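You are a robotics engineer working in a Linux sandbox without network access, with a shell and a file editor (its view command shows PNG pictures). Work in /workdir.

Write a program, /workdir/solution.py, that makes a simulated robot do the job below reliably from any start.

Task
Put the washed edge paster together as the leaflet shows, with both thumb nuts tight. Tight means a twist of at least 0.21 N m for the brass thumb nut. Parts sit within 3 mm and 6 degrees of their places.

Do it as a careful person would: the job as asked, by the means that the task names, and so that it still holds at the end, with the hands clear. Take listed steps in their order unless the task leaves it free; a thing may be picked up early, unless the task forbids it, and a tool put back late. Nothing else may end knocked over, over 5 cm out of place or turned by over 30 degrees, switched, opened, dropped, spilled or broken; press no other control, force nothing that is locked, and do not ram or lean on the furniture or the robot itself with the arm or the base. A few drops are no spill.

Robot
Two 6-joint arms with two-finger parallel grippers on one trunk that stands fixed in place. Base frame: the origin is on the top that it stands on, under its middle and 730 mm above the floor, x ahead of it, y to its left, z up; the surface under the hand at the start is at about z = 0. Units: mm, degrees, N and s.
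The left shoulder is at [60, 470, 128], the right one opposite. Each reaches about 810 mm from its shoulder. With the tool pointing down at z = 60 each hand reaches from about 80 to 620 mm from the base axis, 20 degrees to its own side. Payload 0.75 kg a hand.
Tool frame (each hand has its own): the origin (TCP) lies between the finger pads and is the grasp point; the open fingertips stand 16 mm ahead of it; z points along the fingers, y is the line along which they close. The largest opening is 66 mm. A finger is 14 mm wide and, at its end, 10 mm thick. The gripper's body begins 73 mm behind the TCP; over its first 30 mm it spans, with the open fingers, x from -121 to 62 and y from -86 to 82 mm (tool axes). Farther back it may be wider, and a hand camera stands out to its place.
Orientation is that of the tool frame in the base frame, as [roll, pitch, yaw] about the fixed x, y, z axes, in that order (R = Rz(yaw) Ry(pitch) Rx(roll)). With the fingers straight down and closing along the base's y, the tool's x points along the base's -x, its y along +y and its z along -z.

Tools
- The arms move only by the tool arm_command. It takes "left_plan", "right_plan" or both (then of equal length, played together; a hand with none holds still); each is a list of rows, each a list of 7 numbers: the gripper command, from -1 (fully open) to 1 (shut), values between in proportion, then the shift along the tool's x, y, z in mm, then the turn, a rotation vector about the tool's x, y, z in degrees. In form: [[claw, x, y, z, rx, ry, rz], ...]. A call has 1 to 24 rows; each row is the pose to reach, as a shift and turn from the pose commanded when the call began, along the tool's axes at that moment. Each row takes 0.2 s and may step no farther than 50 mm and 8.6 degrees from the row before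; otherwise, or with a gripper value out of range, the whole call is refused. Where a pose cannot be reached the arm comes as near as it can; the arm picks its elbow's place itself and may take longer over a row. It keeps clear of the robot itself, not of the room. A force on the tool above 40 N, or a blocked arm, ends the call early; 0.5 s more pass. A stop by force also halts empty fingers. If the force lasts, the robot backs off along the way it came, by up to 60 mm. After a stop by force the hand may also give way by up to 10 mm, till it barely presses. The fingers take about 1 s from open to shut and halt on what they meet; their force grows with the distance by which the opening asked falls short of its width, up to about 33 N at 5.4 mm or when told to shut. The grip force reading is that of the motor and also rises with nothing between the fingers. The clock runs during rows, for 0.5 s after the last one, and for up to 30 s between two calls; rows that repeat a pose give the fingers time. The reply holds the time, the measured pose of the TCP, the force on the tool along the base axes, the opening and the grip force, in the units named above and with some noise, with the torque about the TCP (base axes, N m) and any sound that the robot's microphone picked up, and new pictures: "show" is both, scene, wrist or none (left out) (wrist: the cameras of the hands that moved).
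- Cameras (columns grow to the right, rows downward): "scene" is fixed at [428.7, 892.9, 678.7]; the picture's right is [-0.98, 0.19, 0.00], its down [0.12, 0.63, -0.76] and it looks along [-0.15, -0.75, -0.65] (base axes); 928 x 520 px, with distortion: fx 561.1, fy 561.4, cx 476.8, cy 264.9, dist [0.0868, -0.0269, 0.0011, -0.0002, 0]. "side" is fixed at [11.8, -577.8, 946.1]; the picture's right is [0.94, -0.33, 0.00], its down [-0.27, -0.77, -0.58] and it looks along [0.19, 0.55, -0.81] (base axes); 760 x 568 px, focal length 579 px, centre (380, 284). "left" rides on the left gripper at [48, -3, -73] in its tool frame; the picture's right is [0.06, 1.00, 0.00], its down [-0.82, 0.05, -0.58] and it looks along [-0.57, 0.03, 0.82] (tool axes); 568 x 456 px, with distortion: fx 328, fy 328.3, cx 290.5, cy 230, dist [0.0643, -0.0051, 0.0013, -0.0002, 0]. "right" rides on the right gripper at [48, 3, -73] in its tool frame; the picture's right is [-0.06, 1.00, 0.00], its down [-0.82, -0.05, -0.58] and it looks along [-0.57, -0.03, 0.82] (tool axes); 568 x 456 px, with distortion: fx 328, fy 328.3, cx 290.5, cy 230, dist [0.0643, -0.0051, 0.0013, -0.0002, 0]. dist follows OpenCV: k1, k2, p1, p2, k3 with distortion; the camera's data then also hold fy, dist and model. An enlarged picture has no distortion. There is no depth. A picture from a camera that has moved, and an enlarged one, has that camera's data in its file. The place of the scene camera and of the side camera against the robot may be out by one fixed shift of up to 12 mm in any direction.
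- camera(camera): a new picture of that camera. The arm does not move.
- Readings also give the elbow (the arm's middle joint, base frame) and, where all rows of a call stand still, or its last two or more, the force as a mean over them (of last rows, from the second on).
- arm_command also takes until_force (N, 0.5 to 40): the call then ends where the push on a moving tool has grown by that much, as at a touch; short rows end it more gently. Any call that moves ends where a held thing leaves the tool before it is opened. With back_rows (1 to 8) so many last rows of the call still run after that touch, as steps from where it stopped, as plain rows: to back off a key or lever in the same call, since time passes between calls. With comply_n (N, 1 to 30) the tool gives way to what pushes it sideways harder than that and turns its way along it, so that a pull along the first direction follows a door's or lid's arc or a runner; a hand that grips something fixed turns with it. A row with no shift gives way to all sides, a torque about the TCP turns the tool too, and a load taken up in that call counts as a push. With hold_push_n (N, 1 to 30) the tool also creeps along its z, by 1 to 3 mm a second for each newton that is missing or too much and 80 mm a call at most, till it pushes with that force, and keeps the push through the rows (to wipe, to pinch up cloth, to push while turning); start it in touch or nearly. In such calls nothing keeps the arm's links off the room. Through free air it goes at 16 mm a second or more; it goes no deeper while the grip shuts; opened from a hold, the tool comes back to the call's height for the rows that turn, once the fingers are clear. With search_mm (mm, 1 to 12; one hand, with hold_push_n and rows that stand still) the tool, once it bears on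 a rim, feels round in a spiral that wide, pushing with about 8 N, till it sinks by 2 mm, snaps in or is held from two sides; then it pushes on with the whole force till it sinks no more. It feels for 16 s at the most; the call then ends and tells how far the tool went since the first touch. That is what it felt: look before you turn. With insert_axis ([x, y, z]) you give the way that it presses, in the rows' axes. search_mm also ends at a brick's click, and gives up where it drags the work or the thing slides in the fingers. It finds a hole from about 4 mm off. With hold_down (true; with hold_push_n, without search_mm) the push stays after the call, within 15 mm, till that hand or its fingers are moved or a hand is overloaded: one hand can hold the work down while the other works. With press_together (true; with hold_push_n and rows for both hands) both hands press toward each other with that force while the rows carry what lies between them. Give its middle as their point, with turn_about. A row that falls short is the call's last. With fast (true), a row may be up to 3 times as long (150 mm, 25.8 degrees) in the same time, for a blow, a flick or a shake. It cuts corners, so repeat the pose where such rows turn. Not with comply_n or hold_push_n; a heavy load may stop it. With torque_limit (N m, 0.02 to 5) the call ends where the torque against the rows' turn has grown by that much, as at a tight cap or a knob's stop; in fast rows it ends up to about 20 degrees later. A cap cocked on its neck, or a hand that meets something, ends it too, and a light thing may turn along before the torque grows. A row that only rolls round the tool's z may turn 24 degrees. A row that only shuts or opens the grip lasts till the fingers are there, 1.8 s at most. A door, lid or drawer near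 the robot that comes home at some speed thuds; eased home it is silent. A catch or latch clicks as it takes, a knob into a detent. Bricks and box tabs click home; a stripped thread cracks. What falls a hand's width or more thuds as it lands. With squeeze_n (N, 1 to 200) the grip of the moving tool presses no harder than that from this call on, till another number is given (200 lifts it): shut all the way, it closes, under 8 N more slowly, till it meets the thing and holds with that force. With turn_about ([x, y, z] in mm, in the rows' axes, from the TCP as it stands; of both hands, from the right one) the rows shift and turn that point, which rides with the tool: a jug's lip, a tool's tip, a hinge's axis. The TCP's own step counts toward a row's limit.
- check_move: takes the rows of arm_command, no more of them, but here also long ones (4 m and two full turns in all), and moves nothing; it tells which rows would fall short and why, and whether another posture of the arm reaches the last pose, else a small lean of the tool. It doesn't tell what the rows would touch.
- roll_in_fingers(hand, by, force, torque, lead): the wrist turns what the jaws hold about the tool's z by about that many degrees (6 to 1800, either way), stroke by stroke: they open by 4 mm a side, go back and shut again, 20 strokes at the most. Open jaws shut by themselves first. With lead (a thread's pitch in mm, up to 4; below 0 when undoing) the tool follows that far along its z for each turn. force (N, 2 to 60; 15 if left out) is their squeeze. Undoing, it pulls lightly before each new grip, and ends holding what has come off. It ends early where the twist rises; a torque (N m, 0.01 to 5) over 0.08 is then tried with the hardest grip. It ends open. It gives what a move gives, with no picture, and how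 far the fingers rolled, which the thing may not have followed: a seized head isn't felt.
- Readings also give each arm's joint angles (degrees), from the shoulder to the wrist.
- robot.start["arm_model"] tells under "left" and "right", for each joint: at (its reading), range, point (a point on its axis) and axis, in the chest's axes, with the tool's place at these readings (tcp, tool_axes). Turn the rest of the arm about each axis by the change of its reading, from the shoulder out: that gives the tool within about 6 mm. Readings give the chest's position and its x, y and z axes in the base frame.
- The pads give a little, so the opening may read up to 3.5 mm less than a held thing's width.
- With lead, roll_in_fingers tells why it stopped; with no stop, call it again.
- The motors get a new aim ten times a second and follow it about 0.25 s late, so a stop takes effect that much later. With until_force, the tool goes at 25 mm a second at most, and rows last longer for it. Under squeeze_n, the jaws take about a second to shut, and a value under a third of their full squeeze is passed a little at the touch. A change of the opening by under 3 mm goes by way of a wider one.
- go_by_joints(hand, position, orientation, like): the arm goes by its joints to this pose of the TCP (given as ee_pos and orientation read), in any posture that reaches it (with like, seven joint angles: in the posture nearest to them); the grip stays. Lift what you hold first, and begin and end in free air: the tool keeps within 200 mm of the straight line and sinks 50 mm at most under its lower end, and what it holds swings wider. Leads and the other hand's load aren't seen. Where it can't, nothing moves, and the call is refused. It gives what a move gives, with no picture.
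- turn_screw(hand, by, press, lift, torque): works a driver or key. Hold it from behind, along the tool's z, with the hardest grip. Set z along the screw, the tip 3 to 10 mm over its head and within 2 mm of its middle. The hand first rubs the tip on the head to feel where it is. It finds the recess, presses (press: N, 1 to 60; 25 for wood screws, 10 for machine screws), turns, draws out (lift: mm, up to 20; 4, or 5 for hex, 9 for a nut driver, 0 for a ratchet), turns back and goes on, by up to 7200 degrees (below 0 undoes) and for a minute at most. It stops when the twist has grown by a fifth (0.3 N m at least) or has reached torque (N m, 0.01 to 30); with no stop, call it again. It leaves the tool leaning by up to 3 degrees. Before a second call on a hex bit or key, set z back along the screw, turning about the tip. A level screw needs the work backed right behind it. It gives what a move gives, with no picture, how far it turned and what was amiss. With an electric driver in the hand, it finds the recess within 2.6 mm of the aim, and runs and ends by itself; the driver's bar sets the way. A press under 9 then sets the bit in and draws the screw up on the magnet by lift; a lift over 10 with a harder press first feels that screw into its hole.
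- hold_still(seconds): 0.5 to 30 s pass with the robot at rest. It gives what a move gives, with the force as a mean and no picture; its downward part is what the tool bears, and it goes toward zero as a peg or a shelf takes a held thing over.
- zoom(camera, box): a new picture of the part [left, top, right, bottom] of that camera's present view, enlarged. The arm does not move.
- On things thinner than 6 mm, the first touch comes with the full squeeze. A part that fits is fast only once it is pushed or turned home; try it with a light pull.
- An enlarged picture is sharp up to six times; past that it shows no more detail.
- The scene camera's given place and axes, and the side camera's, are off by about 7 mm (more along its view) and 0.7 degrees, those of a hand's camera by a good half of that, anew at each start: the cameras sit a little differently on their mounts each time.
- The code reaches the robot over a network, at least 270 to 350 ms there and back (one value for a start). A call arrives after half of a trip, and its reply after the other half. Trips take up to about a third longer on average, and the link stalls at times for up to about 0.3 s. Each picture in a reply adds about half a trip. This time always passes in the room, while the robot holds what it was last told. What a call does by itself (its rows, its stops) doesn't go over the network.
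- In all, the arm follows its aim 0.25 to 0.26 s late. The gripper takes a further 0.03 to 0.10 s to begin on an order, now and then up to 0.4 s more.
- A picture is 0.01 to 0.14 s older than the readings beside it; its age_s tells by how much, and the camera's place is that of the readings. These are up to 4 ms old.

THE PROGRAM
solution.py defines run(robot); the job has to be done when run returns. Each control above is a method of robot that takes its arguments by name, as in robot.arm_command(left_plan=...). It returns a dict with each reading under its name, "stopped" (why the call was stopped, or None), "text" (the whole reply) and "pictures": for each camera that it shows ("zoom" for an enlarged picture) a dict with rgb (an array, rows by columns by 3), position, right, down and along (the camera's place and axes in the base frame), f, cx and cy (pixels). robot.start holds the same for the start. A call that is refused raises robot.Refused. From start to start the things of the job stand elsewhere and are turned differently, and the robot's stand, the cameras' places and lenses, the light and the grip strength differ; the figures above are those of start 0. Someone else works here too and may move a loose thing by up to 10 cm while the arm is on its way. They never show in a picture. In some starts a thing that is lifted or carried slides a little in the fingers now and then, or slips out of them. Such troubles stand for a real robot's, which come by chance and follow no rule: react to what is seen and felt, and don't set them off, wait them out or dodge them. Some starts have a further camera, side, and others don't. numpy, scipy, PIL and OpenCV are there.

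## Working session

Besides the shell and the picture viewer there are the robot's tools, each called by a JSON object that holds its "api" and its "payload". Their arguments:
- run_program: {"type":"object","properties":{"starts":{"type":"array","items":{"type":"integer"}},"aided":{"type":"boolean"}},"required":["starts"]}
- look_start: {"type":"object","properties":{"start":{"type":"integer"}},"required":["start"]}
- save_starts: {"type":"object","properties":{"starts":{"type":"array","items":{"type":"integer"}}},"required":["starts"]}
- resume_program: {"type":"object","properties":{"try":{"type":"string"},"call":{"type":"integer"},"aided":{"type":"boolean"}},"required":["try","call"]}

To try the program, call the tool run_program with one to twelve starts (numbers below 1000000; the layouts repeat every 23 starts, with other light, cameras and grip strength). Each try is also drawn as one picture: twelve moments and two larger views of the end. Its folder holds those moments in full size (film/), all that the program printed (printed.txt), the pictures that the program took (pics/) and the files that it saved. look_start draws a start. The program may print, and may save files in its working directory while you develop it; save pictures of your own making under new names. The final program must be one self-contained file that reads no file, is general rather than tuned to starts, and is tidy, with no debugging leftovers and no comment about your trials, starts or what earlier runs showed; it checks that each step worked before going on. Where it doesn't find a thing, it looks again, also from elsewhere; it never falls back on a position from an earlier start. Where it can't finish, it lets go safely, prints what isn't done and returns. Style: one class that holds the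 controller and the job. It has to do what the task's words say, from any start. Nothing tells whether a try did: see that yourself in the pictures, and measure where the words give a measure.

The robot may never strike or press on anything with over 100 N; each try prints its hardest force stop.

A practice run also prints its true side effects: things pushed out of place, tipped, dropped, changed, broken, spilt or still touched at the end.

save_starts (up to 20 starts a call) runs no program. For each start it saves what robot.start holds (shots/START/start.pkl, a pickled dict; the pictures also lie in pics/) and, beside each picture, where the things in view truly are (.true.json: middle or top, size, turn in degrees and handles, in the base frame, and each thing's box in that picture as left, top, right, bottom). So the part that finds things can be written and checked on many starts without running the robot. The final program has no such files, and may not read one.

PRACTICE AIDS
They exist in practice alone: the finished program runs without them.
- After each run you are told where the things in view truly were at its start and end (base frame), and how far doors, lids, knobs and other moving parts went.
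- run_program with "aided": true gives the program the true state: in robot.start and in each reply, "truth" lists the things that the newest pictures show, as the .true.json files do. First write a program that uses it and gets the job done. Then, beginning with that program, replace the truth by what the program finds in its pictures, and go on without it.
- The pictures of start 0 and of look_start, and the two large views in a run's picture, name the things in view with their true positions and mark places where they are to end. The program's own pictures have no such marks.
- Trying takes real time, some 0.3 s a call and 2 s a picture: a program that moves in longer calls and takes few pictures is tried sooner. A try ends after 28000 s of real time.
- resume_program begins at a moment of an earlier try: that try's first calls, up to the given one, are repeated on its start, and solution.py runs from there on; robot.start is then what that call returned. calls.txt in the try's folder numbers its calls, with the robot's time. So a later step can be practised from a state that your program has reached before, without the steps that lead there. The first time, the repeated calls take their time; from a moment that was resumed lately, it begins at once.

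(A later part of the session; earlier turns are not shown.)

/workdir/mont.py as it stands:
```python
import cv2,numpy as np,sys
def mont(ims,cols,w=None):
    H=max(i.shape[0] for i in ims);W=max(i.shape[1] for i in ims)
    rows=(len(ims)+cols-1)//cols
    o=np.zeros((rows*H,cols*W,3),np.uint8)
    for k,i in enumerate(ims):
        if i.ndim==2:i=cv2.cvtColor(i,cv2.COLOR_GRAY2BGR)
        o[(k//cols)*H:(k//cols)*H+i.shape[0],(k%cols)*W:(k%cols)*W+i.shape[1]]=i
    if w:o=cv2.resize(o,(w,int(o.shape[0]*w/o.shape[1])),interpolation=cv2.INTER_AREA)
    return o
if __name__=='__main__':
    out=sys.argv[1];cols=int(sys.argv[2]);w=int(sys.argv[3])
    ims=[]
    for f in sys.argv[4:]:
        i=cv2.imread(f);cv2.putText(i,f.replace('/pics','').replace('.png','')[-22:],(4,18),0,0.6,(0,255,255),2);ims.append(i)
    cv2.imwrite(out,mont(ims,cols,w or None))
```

```bash
cd /workdir && ls && cat src/a_geom.py && cat src/b_view.py
```

```text
__pycache__
dev.py
dims.py
ex.py
lay.py
lay.txt
mont.py
pics
pk.py
runs
shots
solution.py
src
start0
t1.py
t2.py
t3.py
t4.py
t5.py
t6.py
v
import itertools
import time
from types import SimpleNamespace as Record

import cv2
import numpy as np
from scipy.ndimage import gaussian_filter1d, maximum_filter1d
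from scipy.spatial import ConvexHull
from scipy.spatial.transform import Rotation

X, Y, Z = np.eye(3)
DOWN = np.diag([-1.0, 1.0, -1.0, 1.0])


# ---------------------------------------------------------------- poses (4 x 4, mm, degrees)

def shift(x=0.0, y=0.0, z=0.0):
    pose = np.eye(4)
    pose[:3, 3] = x, y, z
    return pose


def turn(axis, degrees):
    pose = np.eye(4)
    pose[:3, :3] = cv2.Rodrigues(np.radians(degrees) * np.asarray(axis, float))[0]
    return pose


def inv(pose):
    out = np.eye(4)
    out[:3, :3] = pose[:3, :3].T
    out[:3, 3] = -pose[:3, :3].T @ pose[:3, 3]
    return out


def carry(pose, points):
    return points @ pose[:3, :3].T + pose[:3, 3]


def from_step(step):
    """The pose that shifts by step[:3] and turns by the rotation vector step[3:]."""
    pose = turn(step[3:], 1.0)
    pose[:3, 3] = step[:3]
    return pose


def to_step(pose):
    return np.r_[pose[:3, 3], np.degrees(Rotation.from_matrix(pose[:3, :3]).as_rotvec())]


def unit(vectors):
    return vectors / (np.linalg.norm(vectors, axis=-1, keepdims=True) + 1e-12)


def yaw_of(pose):
    return np.degrees(np.arctan2(pose[1, 0], pose[0, 0]))


def wrap(degrees):
    return (degrees + 180.0) % 360.0 - 180.0


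# ---------------------------------------------------------------- shapes: unions of convex solids

def solid(corners, colour, rounding=0.0, drawn=True):
    return Record(corners=np.array(corners, float), colour=colour, rounding=rounding, drawn=drawn)


def block(xs, ys, zs, colour, rounding=0.0, drawn=True):
    return solid(list(itertools.product(xs, ys, zs)), colour, rounding, drawn)


def circle(radius, sides):
    angles = np.arange(sides) * 2 * np.pi / sides
    return radius * np.c_[np.cos(angles), np.sin(angles)]


def peg(x, y, profile, colour, sides=16):
    """An upright round solid; profile lists (z, radius)."""
    return solid([(x + a, y + b, z) for z, r in profile for a, b in circle(r, sides)], colour)


def drum(profile, colour, sides=24):
    """A round solid about the x axis; profile lists (x, radius)."""
    return solid([(x, a, b) for x, r in profile for a, b in circle(r, sides)], colour)


def faces_and_edges(corners):
    hull = ConvexHull(corners)
    _, first, face_of = np.unique(hull.equations.round(5) + 0.0, axis=0, return_index=True, return_inverse=True)
    planes, face_of, edges = hull.equations[first], face_of.ravel(), []
    for i, triangle in enumerate(hull.simplices):
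        for k, j in enumerate(hull.neighbors[i]):
            if j > i and planes[face_of[i], :3] @ planes[face_of[j], :3] < 0.99999:
                a, b = np.delete(triangle, k)
                edges.append((corners[a], corners[b], planes[face_of[i], :3], planes[face_of[j], :3]))
    return planes, edges


def depth_inside(shape, points):
    """How deep each point lies in the shape (below 0: about how far outside)."""
    height = points @ shape.planes[:, :3].T + shape.planes[:, 3]
    return -np.maximum.reduceat(height, shape.first_plane, axis=1).min(axis=1)


def make_shape(solids, rims=(), spacing=1.0):
    """Planes for ray and clearance tests, and points along the edges that a camera can see.

    rims are further outlines on upward faces, such as holes, as (corner points, colour)."""
    planes, rows, colours = [], [], []

    def add_edge(a, b, normal_a, normal_b, rounding, colour):
        count = max(1, round(np.linalg.norm(b - a) / spacing))
        for share in (np.arange(count) + 0.5) / count:
            rows.append(np.r_[a + share * (b - a), unit(b - a), normal_a, normal_b, rounding])
            colours.append(colour)

    for part in solids:
        faces, edges = faces_and_edges(part.corners)
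        planes.append(faces)
        for edge in edges if part.drawn else ():
            add_edge(*edge, part.rounding, part.colour)
    for outline, colour in rims:
        for a, b in zip(outline, np.roll(outline, -1, axis=0)):
            add_edge(a, b, Z, Z, -1.0, colour)
    corners = np.vstack([part.corners for part in solids])
    shape = Record(solids=solids, planes=np.vstack(planes), low=corners.min(axis=0), high=corners.max(axis=0),
                   first_plane=np.cumsum([0] + [len(p) for p in planes[:-1]]), corners=corners)
    shape.middle = (shape.low + shape.high) / 2
    shape.radius = np.linalg.norm(corners - shape.middle, axis=1).max()
    if rows:
        rows = np.array(rows)
        points, normal_a, normal_b, rim = rows[:, :3], rows[:, 6:9], rows[:, 9:12], rows[:, 12] < 0
        overlap = (normal_a * normal_b).sum(axis=1, keepdims=True)
        covered = sum(depth_inside(shape, points + 0.15 * face + 0.3 * unit(overlap * face - other)) > 0
                      for face, other in ((normal_a, normal_b), (normal_b, normal_a)))
        keep = np.flatnonzero(rim | (covered == 0))
        keep = np.random.default_rng(0).permutation(keep)
        shape.edge = Record(point=points[keep], along=rows[keep, 3:6], normal_a=normal_a[keep],
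                            normal_b=normal_b[keep], rounding=np.maximum(rows[keep, 12], 0), rim=rim[keep],
                            colour=np.array(colours)[keep])
    return shape


def hidden_by(shape, eye, points, margin=0.0):
    """Whether the shape, grown by margin, lies between the eye and each point (all in the shape's axes)."""
    normals = shape.planes[:, :3].astype(np.float32)
    start = normals @ eye.astype(np.float32) + (shape.planes[:, 3] - margin).astype(np.float32)
    slope = (points - eye).astype(np.float32) @ normals.T
    slope[np.abs(slope) < 1e-6] = 1e-6
    cross = -start / slope
    enter = np.maximum.reduceat(np.where(slope < 0, cross, 0.0), shape.first_plane, axis=1)
    leave = np.minimum.reduceat(np.where(slope > 0, cross, 1.0), shape.first_plane, axis=1)
    return (enter < leave).any(axis=1)


# ---------------------------------------------------------------- pictures

def camera_pose(picture):
    pose = np.eye(4)
    u, _, vt = np.linalg.svd(np.c_[picture["right"], picture["down"], picture["along"]])
    pose[:3, :3], pose[:3, 3] = u @ vt, picture["position"]
    return pose


def make_view(picture, white=None):
    """A picture with its lens, as log brightness and two colour shares, white balanced on the grey table."""
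    rgb = np.asarray(picture["rgb"], np.float32) + 6.0
    if white is None:
        sample = rgb[::4, ::4].reshape(-1, 3)
        sample = sample[(sample.min(axis=1) > 65) & (sample.max(axis=1) < 1.35 * sample.min(axis=1))]
        white = np.median(sample / sample.mean(axis=1, keepdims=True), axis=0) if len(sample) > 50 else np.ones(3)
    rgb = cv2.GaussianBlur(rgb / np.float32(white), (0, 0), 0.7)
    red, green, blue = cv2.split(rgb)
    total = red + green + blue
    tone = cv2.merge([np.log(total / 3), 2.12 * (red - green) / total, 1.22 * (red + green - 2 * blue) / total])
    return Record(rgb=picture["rgb"], tone=tone, white=white, pose=camera_pose(picture), size=rgb.shape[1::-1],
                  focal=np.array([picture["f"], picture.get("fy", picture["f"])]), masks={}, slopes=None,
                  centre=np.array([picture["cx"], picture["cy"]]) - 0.5,
                  dist=np.array(picture.get("dist", np.zeros(5)), float))


def project(view, points):
    """Pixels of points given in the camera's axes."""
    flat = points[..., :2] / np.maximum(points[..., 2:], 1.0)
    x, y = flat[..., 0], flat[..., 1]
    k1, k2, p1, p2 = view.dist[:4]
    square = np.minimum(x * x + y * y, 2.0)
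    bent = flat * (1 + k1 * square + k2 * square ** 2)[..., None]
    bent[..., 0] += 2 * p1 * x * y + p2 * (square + 2 * x * x)
    bent[..., 1] += 2 * p2 * x * y + p1 * (square + 2 * y * y)
    return bent * view.focal + view.centre


def rays(view, pixels):
    """Directions, in the camera's axes, of the given pixels."""
    lens = np.array([[view.focal[0], 0, view.centre[0]], [0, view.focal[1], view.centre[1]], [0, 0, 1]])
    flat = cv2.undistortPoints(np.asarray(pixels, float).reshape(-1, 1, 2), lens, view.dist).reshape(-1, 2)
    return np.c_[flat, np.ones(len(flat))]


def in_picture(view, pixels, border=2):
    return ((pixels >= border) & (pixels <= np.array(view.size) - 1 - border)).all(axis=-1)


HUES = {"green": (188, 22, 0.14), "blue": (246, 14, 0.28), "red": (33, 9, 0.42), "gold": (73, 8, 0.42),
        "wood": (57, 6, 0.28)}


def colour_mask(view, colour):
    """How well, from 0 to 1, each pixel has the colour; any colour not in HUES stands for a grey."""
    if colour not in view.masks:
        a, b = view.tone[..., 1], view.tone[..., 2]
        strength = np.hypot(a, b)
        if colour in HUES:
            hue, width, least = HUES[colour]
            off = np.abs(wrap(np.degrees(np.arctan2(b, a)) - hue))
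            mask = np.clip(2.0 - off / width, 0, 1) * np.clip(2 * strength / least - 1, 0, 1)
        else:
            mask = np.clip(2.5 - strength / 0.1, 0, 1)
        view.masks[colour] = mask.astype(np.float32)
    return view.masks[colour]


def sample(image, pixels):
    pixels = pixels.astype(np.float32)
    return cv2.remap(image, pixels[..., 0], pixels[..., 1], cv2.INTER_LINEAR, borderMode=cv2.BORDER_REPLICATE)


def outline_mask(view, shape, pose):
    """The pixels that the shape covers when it has this pose in the camera's axes."""
    mask = np.zeros(view.size[::-1], np.uint8)
    for part in shape.solids:
        pixels = np.clip(project(view, carry(pose, part.corners)), -4000, 4000)
        cv2.fillConvexPoly(mask, cv2.convexHull((pixels * 8).round().astype(np.int32)), 1, shift=3)
    return mask


def visible_edges(view, shape, pose, screens=(), most=500):
    """The edge points of a shape that this view shows. Poses are in the camera's axes.

    screens lists (shape, pose, margin) of other things that may stand in the way."""
    edge, eye = shape.edge, inv(pose)[:3, 3]
    sight = unit(edge.point - eye)
    face_a, face_b = -(edge.normal_a * sight).sum(axis=1), -(edge.normal_b * sight).sum(axis=1)
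    contour = face_a * face_b < 0
    sharp = (edge.normal_a * edge.normal_b).sum(axis=1) < 0.8
    crease = (np.minimum(face_a, face_b) > 0.08) & (sharp | edge.rim)
    side = np.cross(sight, edge.along)
    index = np.flatnonzero((contour | crease) & (np.linalg.norm(side, axis=1) > 0.25))
    index = index[in_picture(view, project(view, carry(pose, edge.point[index])), 3)][:3 * most]
    middle = unit(edge.normal_a[index] + edge.normal_b[index])
    side = unit(side[index])
    side *= np.where((side * middle).sum(axis=1) < 0, -1, 1)[:, None]
    clear = ~hidden_by(shape, eye, edge.point[index] + 0.2 * middle - 0.3 * sight[index])
    points = edge.point[index] + edge.rounding[index, None] * (
        np.where(contour[index, None], side, middle) - np.sqrt(2) * middle)
    seen = carry(pose, points)
    clear &= seen[:, 2] > 20
    for other, other_pose, margin in screens:
        back = inv(other_pose)
        clear[clear] = ~hidden_by(other, back[:3, 3], carry(back, seen[clear]), margin)
    keep = np.flatnonzero(clear)[:most]
    index, points, seen, side = index[keep], points[keep], seen[keep], side[keep]
    pixels = project(view, seen)
    tangent = unit(project(view, seen + 0.1 * edge.along[index] @ pose[:3, :3].T) - pixels)
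    normal = np.c_[tangent[:, 1], -tangent[:, 0]]
    outward = project(view, seen + 0.1 * side @ pose[:3, :3].T) - pixels
    normal *= np.where((normal * outward).sum(axis=1) < 0, -1, 1)[:, None]
    outer = contour[index] & ~hidden_by(shape, eye, eye + 1.6 * (edge.point[index] + 1.5 * side - eye))
    return Record(index=index, point=points, pixel=pixels, normal=normal, contour=contour[index], outer=outer,
                  colour=edge.colour[index])


def edge_strength(view, edges, reach):
    """For each edge point, how much the picture looks like that edge at -reach .. reach pixels across it."""
    if view.slopes is None:
        weighted = view.tone * np.float32([1.0, 1.3, 1.3])
        view.slopes = [cv2.Scharr(weighted, -1, *order, scale=1 / 32) for order in ((1, 0), (0, 1))]
    normal = edges.normal[:, None, :]
    tangent = normal[..., ::-1] * (1, -1)
    line = edges.pixel[:, None, :] + np.arange(-reach, reach + 1)[None, :, None] * normal
    slope_x, slope_y = (sum(sample(s, line + k * tangent) for k in (-2, -1, 0, 1, 2)) / 5 for s in view.slopes)
    across = np.linalg.norm(slope_x * normal[..., :1] + slope_y * normal[..., 1:], axis=2)
    along = np.linalg.norm(slope_x * tangent[..., :1] + slope_y * tangent[..., 1:], axis=2)
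    weight = np.clip(1.5 - 2.5 * along / (across + 1e-4), 0, 1) * in_picture(view, line)
    for colour in set(edges.colour):
        rows = edges.colour == colour
        mask = colour_mask(view, colour)
        inner, beyond = (sample(mask, line[rows] + k * normal[rows]) for k in (-2.5, 2.5))
        if colour in HUES:
            weight[rows] *= np.where(edges.outer[rows, None], inner * (1 - 0.85 * beyond), inner * beyond)
        else:
            weight[rows] *= 0.15 + 0.85 * inner
    return across, weight


def find_peaks(across, weight, count=6):
    """The strongest few edges on each search line: where they are (pixels) and how good (0 to 1)."""
    before, here, after = across[:, :-2], across[:, 1:-1], across[:, 2:]
    good = np.where((here > before) & (here >= after), weight[:, 1:-1] * here ** 2 / (here ** 2 + 0.02 ** 2), 0)
    place = np.arange(here.shape[1]) - here.shape[1] // 2 + 0.5 * (after - before) / np.maximum(
        2 * here - before - after, 1e-6) * (good > 0)
    best = np.argsort(-good, axis=1)[:, :count]
    return np.take_along_axis(place, best, 1), np.take_along_axis(good, best, 1)


def edge_jacobian(view, edges, pose):
    """Pixels that each edge point moves across its edge for a step of the shape in its own axes."""
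    seen = carry(pose, edges.point)
    scale = edges.normal * view.focal / seen[:, 2:]
    pull = np.c_[scale, -(scale * seen[:, :2]).sum(axis=1) / seen[:, 2]] @ pose[:3, :3]
    return np.c_[pull, np.radians(np.cross(edges.point, pull))]


def settle(jacobian, place, good, starts, offset, widths, worth):
    """From each start, climb to the nearest step that lays the edges on peaks. Steps are in units of the prior."""
    steps = starts
    for width in widths:
        miss = place[None] - (steps @ jacobian.T).astype(np.float32)[..., None]
        like = good[None] * np.exp(-0.5 * (miss / width) ** 2)
        total = like.sum(axis=2) + 0.15
        share = like.sum(axis=2) / total * worth / width ** 2
        pull = (like * miss).sum(axis=2) / total * worth / width ** 2
        stiffness = np.einsum("sn,ni,nj->sij", share, jacobian, jacobian, optimize=True) + np.eye(len(offset))
        steps = steps + np.linalg.solve(stiffness, (pull @ jacobian - steps - offset)[..., None])[..., 0]
    score = worth * np.log(total / 0.15).sum(axis=1) - 0.5 * ((steps + offset) ** 2).sum(axis=1)
    return steps, score, stiffness, like.max(axis=2)


def best_starts(jacobian, place, good, offset, reach, rng, keep=10):
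    """Search the whole prior, from coarse to fine, for the steps that lay most edges on peaks."""
    table = np.zeros((len(place), 2 * reach + 1), np.float32)
    np.maximum.at(table, (np.arange(len(place))[:, None], np.clip(place.round().astype(int) + reach, 0, 2 * reach)),
                  good)
    rows, size = np.arange(len(place)) * table.shape[1], len(offset)
    moves, directions = np.linalg.eigh(jacobian.T @ jacobian / len(place))
    moves = np.sqrt(np.maximum(moves, 1e-9))
    steps = np.vstack([np.zeros(size), 1.2 * rng.normal(size=(2500, size)) - offset])
    width = max(moves.max() / 5, 1.0)
    while True:
        field = gaussian_filter1d(maximum_filter1d(table, int(width) * 2 + 1, axis=1), 0.6 * width, axis=1)
        columns = np.clip((steps @ jacobian.T).round().astype(int) + reach, 0, 2 * reach)
        score = field.ravel()[rows + columns].mean(axis=1) - 0.003 * ((steps + offset) ** 2).sum(axis=1)
        steps = steps[np.argsort(-score)[:60]]
        if width <= 1.0:
            break
        width = max(width / 1.7, 1.0)
        spread = np.minimum(1.3 * width / moves, 0.6)
        steps = np.vstack([steps, np.repeat(steps, 25, axis=0) + rng.normal(size=(1500, size)) * spread @ directions.T])
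    chosen = [steps[0]]
    for step in steps[1:]:
        if len(chosen) < keep and min(np.linalg.norm((step - other) @ directions * moves) for other in chosen) > 1.0:
            chosen.append(step)
    return np.array(chosen)


def fit_shape(views, shape, guess, spread, search=True, most=400):
    """Lay a shape's edges on the pictures.

    views lists (view, the camera's pose, screens) in the axes of guess. spread (6 x k) is the square root of
    the guess's covariance, as steps in the shape's own axes. Gives the pose, its covariance and the share of
    the edges that were found."""
    rng = np.random.default_rng(1)
    offset, pose = np.zeros(spread.shape[1]), guess
    fit = Record(pose=guess, support=0.0, outer_support=0.0, count=0, covariance=spread @ spread.T, score=0.0)
    for stage in ("wide", "near", "fine") if search else ("near", "fine"):
        seen = []
        for view, camera, screens in views:
            back = inv(camera)
            edges = visible_edges(view, shape, back @ pose, [(s, back @ p, m) for s, p, m in screens], most)
            if len(edges.index) >= 8:
                seen.append((view, edges, edge_jacobian(view, edges, back @ pose) @ spread))
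        if not seen:
            return fit
        jacobian = np.vstack([item[2] for item in seen])
        doubt = np.percentile(np.linalg.norm(jacobian, axis=1), 90)
        reach = int(np.clip({"wide": 3 * doubt + 4, "near": min(doubt + 4, 9), "fine": 4}[stage], 4, 110))
        peaks = [find_peaks(*edge_strength(view, edges, reach + 1), count=min(reach // 2 + 1, 12))
                 for view, edges, _ in seen]
        place, good = (np.vstack(column).astype(np.float32) for column in zip(*peaks))
        worth = min(1.0, 60.0 / len(place))
        if stage == "fine":
            starts, widths = np.zeros((1, len(offset))), (1.2, 1.0, 0.8, 0.8, 0.8, 0.8)
        else:
            narrow = 1.0 if stage == "wide" else min(1.0, 3.0 / doubt)
            starts = narrow * best_starts(jacobian * narrow, place, good, offset * narrow, reach, rng)
            widths = (2.0, 1.5, 1.2, 1.0, 1.0)
        steps, score, stiffness, found = settle(jacobian, place, good, starts, offset, widths, worth)
        best = np.argmax(score)
        offset, pose = offset + steps[best], pose @ from_step(spread @ steps[best])
    outer = np.concatenate([edges.outer for _, edges, _ in seen])
    found = np.minimum(found[best] / 0.4, 1.0)
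    return Record(pose=pose, support=found.mean(), outer_support=found[outer].mean() if outer.any() else 0.0,
                  count=len(found), covariance=spread @ np.linalg.inv(stiffness[best]) @ spread.T,
                  score=score[best], surprise=np.linalg.norm(offset))
```

```bash
cd /workdir && cat dev.py && cat dims.py && cat t6.py && cat solution.py
```

```text
import pickle,json,glob,sys,os
for _f in ('a_geom','b_view'):
    exec(compile(open(f'/workdir/src/{_f}.py').read(),f'/workdir/src/{_f}.py','exec'))
sys.path.insert(0,"/workdir")
from mont import mont
np.set_printoptions(precision=2,suppress=True,linewidth=160)
def load_pic(f):
    if f.endswith('.pkl'): return pickle.load(open(f,'rb'))
    p=json.load(open(f[:-4]+'.json')); p['rgb']=cv2.imread(f)[:,:,::-1].copy(); return p
def overlay(view,items,scale=2,crop=True,img=None):
    im=cv2.resize(np.ascontiguousarray(view.rgb[:,:,::-1]),None,fx=scale,fy=scale,interpolation=cv2.INTER_CUBIC) if img is None else img
    allp=[]
    for shape,pose,screens in items:
        e=visible_edges(view,shape,pose,screens,5000)
        for p,o in zip(e.pixel,e.outer):
            q=((p+0.5)*scale-0.5).round().astype(int)
            im[max(q[1],0):q[1]+1+(scale>1.5),max(q[0],0):q[0]+1+(scale>1.5)]=(0,255,255) if o else (255,0,255)
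        allp.append(e.pixel)
    if crop and sum(map(len,allp)):
        p=np.vstack(allp)*scale; lo=np.maximum(p.min(0)-20,0).astype(int);hi=(p.max(0)+20).astype(int)
        im=im[lo[1]:hi[1],lo[0]:hi[0]]
    return im
def cam_spread(pose_in_cam,mm=(4,4,4),deg=(2,2,2),pivot=(0,0,0)):
    # spread of the shape (own axes) due to camera uncertainty
    out=[]
    for k,s in enumerate(list(mm)+list(deg)):
        d=np.zeros(6);d[k]=0.01
        out.append(to_step(inv(pose_in_cam)@shift(*pivot)@from_step(d)@inv(shift(*pivot))@pose_in_cam)*100*s)
    return np.array(out).T
SH={'left':np.array([60,470,128.]),'right':np.array([60,-470,128.])}
def links(hand,q):
    T=shift(*SH[hand]);out=[]
    for pre,ax,a in zip([(0,0,0),(0,0,0),(59.55,0,300),(0,0,300),(0,0,0),(0,0,0)],[Z,Y,Y,Z,Y,Z],q):
        T=T@shift(*pre)@turn(ax,a);out.append(T)
    return out
def FK(hand,q): return links(hand,q)[-1]@shift(0,0,199.7)
def IK(hand,T):
    w=T[:3,3]-199.7*T[:3,2]-SH[hand];r=np.hypot(w[0],w[1]);d=np.linalg.norm(w);L1=np.hypot(59.55,300);L2=300;o=np.arctan2(59.55,300)
    if d>L1+L2: return None
    e=np.arccos((d*d-L1*L1-L2*L2)/(2*L1*L2));a=np.arctan2(r,w[2])-np.arctan2(L2*np.sin(e),L1+L2*np.cos(e))
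    q1,q2,q3=np.degrees([np.arctan2(w[1],w[0]),a-o,e+o])
    R=(turn(Z,q1)@turn(Y,q2+q3))[:3,:3].T@T[:3,:3]
    return np.array([q1,q2,q3,*np.degrees([np.arctan2(R[1,2],R[0,2]),np.arccos(R[2,2]),np.arctan2(R[2,1],-R[2,0])])])
def read_pose(r,hand):
    T=np.eye(4);T[:3,:3]=Rotation.from_euler('xyz',r[hand+'_orientation'],degrees=True).as_matrix();T[:3,3]=r[hand+'_ee_pos'];return T
def go(robot,hand,T):
    return robot.go_by_joints(hand=hand,position=[float(x) for x in T[:3,3]],orientation=[float(x) for x in Rotation.from_matrix(T[:3,:3]).as_euler('xyz',degrees=True)])
def rows_to(A,B,g,n=1,hold=0):
    s=to_step(inv(A)@B);n=max(n,int(np.ceil(max(np.linalg.norm(s[:3])/48,np.linalg.norm(s[3:])/8.4))))
    return [[g]+[float(x) for x in s*(k+1)/n] for k in range(n)]+[[g]+[float(x) for x in s]]*hold
def slim(r): return {k:v for k,v in r.items() if k!='pictures'}
exec(open('/workdir/dev.py').read())
from scipy.spatial import cKDTree
def fit_dims(build,P,data,free,iters=4,prior=1.0,verbose=True):
    # data: list of dict(view,pose(in cam),screens)
    P=dict(P);P0=dict(P)
    for it in range(iters):
        sh=build(P)
        feat=lambda e:np.c_[e.point,e.normal_a+e.normal_b]
        D=[]
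        for k in free:
            Q=dict(P);Q[k]+=0.02;s2=build(Q)
            d,j=cKDTree(feat(s2.edge)).query(feat(sh.edge))
            dp=(s2.edge.point[j]-sh.edge.point)/0.02
            dp-=sh.edge.along*(dp*sh.edge.along).sum(1,keepdims=True)
            dp[np.linalg.norm(dp,axis=1)>4]=0
            D.append((dp,(s2.edge.rounding[j]-sh.edge.rounding)/0.02))
        H=np.eye(len(free))/prior**2;g=-np.array([P[k]-P0[k] for k in free])/prior**2;res=[]
        for d in data:
            v=d['view']
            f=fit_shape([(v,np.eye(4),d['screens'])],sh,d['pose'],cam_spread(d['pose'],(1.5,)*3,(0.5,)*3,d['pose'][:3,3]),search=False,most=1500)
            d['pose']=f.pose;d['support']=f.support
            e=visible_edges(v,sh,f.pose,d['screens'],3000)
            J=edge_jacobian(v,e,f.pose)
            ppm=np.median(np.linalg.norm(J[:,:3],axis=1))
            reach=int(max(4,2.5*ppm))
            place,good=find_peaks(*edge_strength(v,e,reach+1))
            w=max(0.9,ppm*(0.9 if it<iters/2 else 0.4))
            like=good*np.exp(-0.5*(place/w)**2);b=like.argmax(1);r=place[np.arange(len(b)),b];wt=like.max(1)
            ed=sh.edge;i=e.index;mid=unit(ed.normal_a[i]+ed.normal_b[i]);eye=inv(f.pose)[:3,3]
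            side=unit(np.cross(unit(ed.point[i]-eye),ed.along[i]));side*=np.where((side*mid).sum(1)<0,-1,1)[:,None]
            dr=np.where(e.contour[:,None],side,mid)-np.sqrt(2)*mid
            K=np.array([((dp[i]+dr*rr[i,None])*J[:,:3]).sum(1) for dp,rr in D]).T
            wt=wt*(wt>0.1)*0.2
            A=J.T@(J*wt[:,None])+np.eye(6)*0.02;B=J.T@(K*wt[:,None])
            H+=K.T@(K*wt[:,None])-B.T@np.linalg.solve(A,B);g+=K.T@(wt*r)-B.T@np.linalg.solve(A,J.T@(wt*r))
            res.append(np.sqrt((wt*r*r).sum()/wt.sum())/ppm)
        st=np.linalg.solve(H,g);sd=np.sqrt(np.diag(np.linalg.inv(H)))
        for k,s in zip(free,st):P[k]+=float(s)
    if verbose:
        print('rms mm',np.round(res,2),'support',np.round([d['support'] for d in data],2))
        print(', '.join(f'{k}={P[k]:.2f}({s:.2f})' for k,s in zip(free,sd)))
    return P
def truth_pose(start,name,near=None):
    best=None
    for f in glob.glob(f'/workdir/shots/{start}/pics/*.true.json'):
        for t in json.load(open(f))['things']:
            if name in t['name'] and (near is None or np.hypot(*(np.array(t['centre'][:2])-near[:2]))<20): return t
def frame_b(P):
    g='green';S=[block((-105,105),(-80,80),(0,P['h']),g,P['rb'])];h=P['h']-0.01;r=P['rp'];rr=P['rr']
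    for s in (-1,1):
        xs=(s*(P['px']-P['pw']),s*(P['px']+P['pw']))
        S+=[block(xs,(P['py']+P['gap'],P['py']+P['pe']),(h,P['pt']),g,r),block(xs,(P['py']-P['gap'],P['py']-P['pe']),(h,P['pt']),g,r),block(xs,(P['py']-P['pe'],P['py']+P['pe']),(h,P['pf']),g,r)]
        S+=[peg(s*P['px'],P['py']+P['sy'],[(P['pt']-.01,P['sr']),(P['st']-1.2,P['sr']),(P['st'],P['sr']-1)],'steel'),peg(s*P['px'],P['py']-P['sy'],[(P['pt']-.01,P['nr']),(P['nt']-2,P['nr']),(P['nt'],P['nr']-1)],'steel')]
        S+=[block((s*P['tx0'],s*P['tx1']),(P['py']-P['tl'],P['py']+P['tl']),(h,P['th']),g,rr),block((-P['tl2'],P['tl2']),(P['py']+s*P['ty0'],P['py']+s*P['ty1']),(h,P['th']),g,rr)]
        S+=[block((s*P['wx0'],s*P['wx1']),(P['wy0'],P['wy2']),(h,P['wh']),g,rr)]
        S+=[block((s*P['kx0'],s*P['kx1']),(P['ky0'],P['ky3']),(h,P['kh']),g,rr),block((s*P['kx2'],s*P['kx3']),(P['ky0'],P['ky3']),(h,P['kh']),g,rr),block((s*P['kx0'],s*P['kx3']),(P['ky0'],P['ky1']),(h,P['kh']),g,rr),block((s*P['kx0'],s*P['kx3']),(P['ky2'],P['ky3']),(h,P['kh']),g,rr)]
    S+=[block((-P['wx1'],P['wx1']),(P['wy1'],P['wy2']),(h,P['wh']),g,rr),block((-P['tl2'],P['tl2']),(P['vy0'],P['vy1']),(h,P['vh']),g,rr)]
    return make_shape(S,spacing=1.5)
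FP=dict(h=10,rb=2,rp=1,rr=0.8,px=78,pw=7,py=8,gap=12,pe=34,pt=92,pf=26,sy=23,sr=4,st=119,nr=3,nt=100,tx0=47,tx1=51,tl=18,th=15,tl2=28,ty0=28.3,ty1=32,wx0=41,wx1=46,wy0=42,wy1=63,wy2=68,wh=20,kx0=40,kx1=44,kx2=54,kx3=58,ky0=-74,ky1=-70,ky2=-26.5,ky3=-22.5,kh=20,vy0=40.3,vy1=43.3,vh=15)
def bearing_b(P,c):
    S=[block((-13,13),(-P['b'],P['b']),(0,P['f']),c)];H=P['H']
    for s in (-1,1):
        S.append(solid([(x,s*y,z) for x in(-13,13) for y,z in[(P['u'],P['f']-.01),(P['b'],P['f']-.01),(P['b'],H),(P['u']+P['c'],H),(P['u'],H-P['c2'])]],c))
        for t in (-1,1):
            S.append(solid([(t*x,s*y,z) for y in(P['b']-.01,P['w']) for x,z in[(P['g']+P['k'],0),(13,0),(13,H),(P['g'],H),(P['g'],P['k2'])]],c))
    return make_shape(S,spacing=0.5)
BP=dict(b=11.2,f=12,H=24,u=5.5,c=2,c2=2.5,w=16,g=7,k=1.5,k2=3)
def keeper_b(P):
    return make_shape([block((-P['w'],P['w']),(-36,36),(0,P['H']),'steel',P['r'])],[(np.c_[circle(r,24)+(0,y),np.full(24,P['H'])],'steel') for y,r in((P['y1'],P['r1']),(-P['y2'],P['r2']))],0.7)
KP=dict(w=11,H=12,r=0.3,y1=23,y2=23,r1=4.7,r2=4.7)
def nut_b(P):
    return make_shape([peg(0,0,[(P['z'],13.7),(P['H'],13.7)],'gold',24),peg(0,0,[(0,P['rb']),(P['z']+.01,P['rb'])],'gold',24)],[(np.c_[circle(P['r'],24),np.full(24,P['H'])],'gold')],0.5)
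NP=dict(z=5,H=17,rb=9,r=4.2)
def wiper_b(P):
    c='red';r=P['r']
    return make_shape([block((-40,40),(0,P['t']),(0,P['H']),c,r),block((-40,40),(0,P['ft']),(0,P['fh']),c,r),block((-P['lx'],P['lx']),(-P['ly'],0.01),(P['l0'],P['l1']),c,r)])
WP=dict(t=10,H=75,ft=18,fh=14,lx=37,ly=17,l0=33,l1=37,r=0.5)
def table_b(P):
    c='gold';r=P['r']
    return make_shape([block((-53,53),(-27,P['y1']),(P['z0'],P['z1']),c,r),block((-P['fx'],P['fx']),(-27,P['fy']),(P['z0'],P['H']),c,r)]+[block((s*P['lx'],s*53),(-27,P['ly']),(0,P['z1']),c,r) for s in(-1,1)])
TP=dict(y1=27,z0=50,z1=54,fx=4,fy=11,H=78,lx=45,ly=15,r=0.6)
def rrect(a,b,r,z):
    return [(sx*(a-r+r*np.cos(t)),sy*(b-r+r*np.sin(t)),z) for sx,sy,ts in((1,1,(0,1,2,3,4)),(-1,1,(4,3,2,1,0)),(-1,-1,(0,1,2,3,4)),(1,-1,(4,3,2,1,0))) for t in np.array(ts)*np.pi/8]
def trough_b(P):
    return make_shape([solid(rrect(P['a0'],P['b0'],P['r'],0)+rrect(46,P['b'],P['r'],P['H']),'white',P['e'])],[(np.array(rrect(46-P['t'],P['b']-P['t2'],P['r2'],P['H']-.3)),'white')])
RP=dict(a0=45,b0=26.5,b=27.5,r=5,H=26,e=1,t=3,t2=3,r2=2.5)
def roller_b(P,knob):
    S=[drum([(-P['L'],P['rs']),(P['L']+7*knob,P['rs'])],'steel',16),drum([(-64,P['rc']-1.5),(-62,P['rc']),(62,P['rc']),(64,P['rc']-1.5)],'steel',24),drum([(-P['B'],P['R']-.7),(-P['B']+.7,P['R']),(P['B']-.7,P['R']),(P['B'],P['R']-.7)],'steel',32)]
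    if knob:S.append(drum([(P['k0'],P['K']-2),(P['k0']+2,P['K']),(P['k1']-2,P['K']),(P['k1'],P['K']-2)],'red',32))
    return make_shape(S)
SP=dict(L=94,rs=5,rc=8,B=38,R=18,k0=100,k1=114,K=25.7)
FP.update(h=14,rb=3,rp=1,rr=0.4,px=78,pw=6.15,py=7.8,gap=11.9,pe=33.7,pt=93,pf=34.3,sy=23.1,sr=4,st=119,nr=2.95,nt=101.7,tx0=46.5,tx1=50.6,tl=17.8,th=22,tl2=29.8,ty0=28.15,ty1=31.9,wx0=40.6,wx1=45.6,wy0=42.1,wy1=62.4,wy2=67.4,wh=26.3,kx0=40.5,kx1=44.6,kx2=53.6,kx3=57.6,ky0=-73.4,ky1=-69.9,ky2=-26.8,ky3=-22.9,kh=26,vy0=39.8,vy1=43.2,vh=22.2)
exec(open('/workdir/dims.py').read())
sh=frame_b(FP);out={}
for s in (1,7,22):
    tr,log=pickle.load(open(f'runs/007_start{s}/log.pkl','rb'))
    T=shift(*tr['centre'][:2],0)@turn(Z,tr['yaw']);out[s]=[]
    if s==1:
        for e in log[14:24]:print(e[3]['right_joint angles'],IK('right',read_pose(e[3],'right')))
    for e in log:
        if e[0]!='pic':continue
        v=make_view(e[4]);g=inv(v.pose)@T
        f=fit_shape([(v,np.eye(4),[])],sh,g,cam_spread(g,(4,4,4),(2,2,2.5),(0,0,-100)))
        cam=T@inv(f.pose)
        out[s].append(dict(hand=e[1],cmd=e[2],r=e[3],nom=v.pose,cam=cam,support=f.support,count=f.count,pic=e[4],pose=f.pose,cov=f.covariance,T=T))
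    print(s,np.round([d['support'] for d in out[s]],2))
pickle.dump(out,open('v/cal.pkl','wb'))
for d in out[1]:print(d['hand'],IK(d['hand'],read_pose(d['r'],d['hand'])).round(),to_step(inv(d['nom'])@d['cam']),d['count'])
exec(open('/workdir/dev.py').read())
def run(robot):
    t0=time.time();log=[]
    tr=[t for t in robot.start['truth'] if 'frame' in t['name']][0];F=np.array(tr['centre'],float)
    rng=np.random.default_rng(int(F[0]))
    for hand in ('right','left'):
        other='left' if hand=='right' else 'right'
        go(robot,other,shift(300,SH[other][1]*0.9,280)@DOWN)
        # small joint steps
        C=shift(300,SH[hand][1]*0.2,200)@turn(Z,20)@DOWN
        r=go(robot,hand,C);log.append(('go',hand,C,slim(r)))
        q=IK(hand,C)
        if hand=='right':
          for j in range(6):
            for d in [2,.3,.3,-.3,-.3,-.3,-.3,-.3,-.3,-1.5,0.5,0.5,0.5]:
                q[j]+=d*(1 if j<3 else 1.5);N=FK(hand,q)
                r=robot.arm_command(**{hand+'_plan':rows_to(C,N,-1)},show='none');C=N;log.append(('step',hand,C,slim(r)))
        n=0
        while n<14:
            az=rng.uniform(-180,180);d=rng.uniform(0,140)
            T=shift(F[0],F[1],rng.uniform(150,240))@turn(Z,az)@shift(-d,rng.uniform(-40,40),0)@DOWN@turn(Y,rng.uniform(-25,20))@turn(X,rng.uniform(-20,20))
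            q=IK(hand,T)
            if q is None or q[2]<25 or q[1]>65 or abs(q[5])>170 or q[4]>120 or T[0,3]>430 or T[0,3]<170: continue
            try: r=go(robot,hand,T)
            except robot.Refused as e: print(e);continue
            log.append(('go',hand,T,slim(r)));C=T;n+=1
            p=robot.camera(camera=hand)['pictures'][hand];log.append(('pic',hand,C,slim(r),p))
            if n%2:
                N=FK(hand,q+rng.choice([-2,2],6))
                r=robot.arm_command(**{hand+'_plan':rows_to(C,N,-1,2,1)},show='wrist');C=N;log.append(('pic',hand,C,slim(r),r['pictures'][hand]))
    pickle.dump((tr,log),open('log.pkl','wb'));print('real',time.time()-t0,t0,time.time())
```

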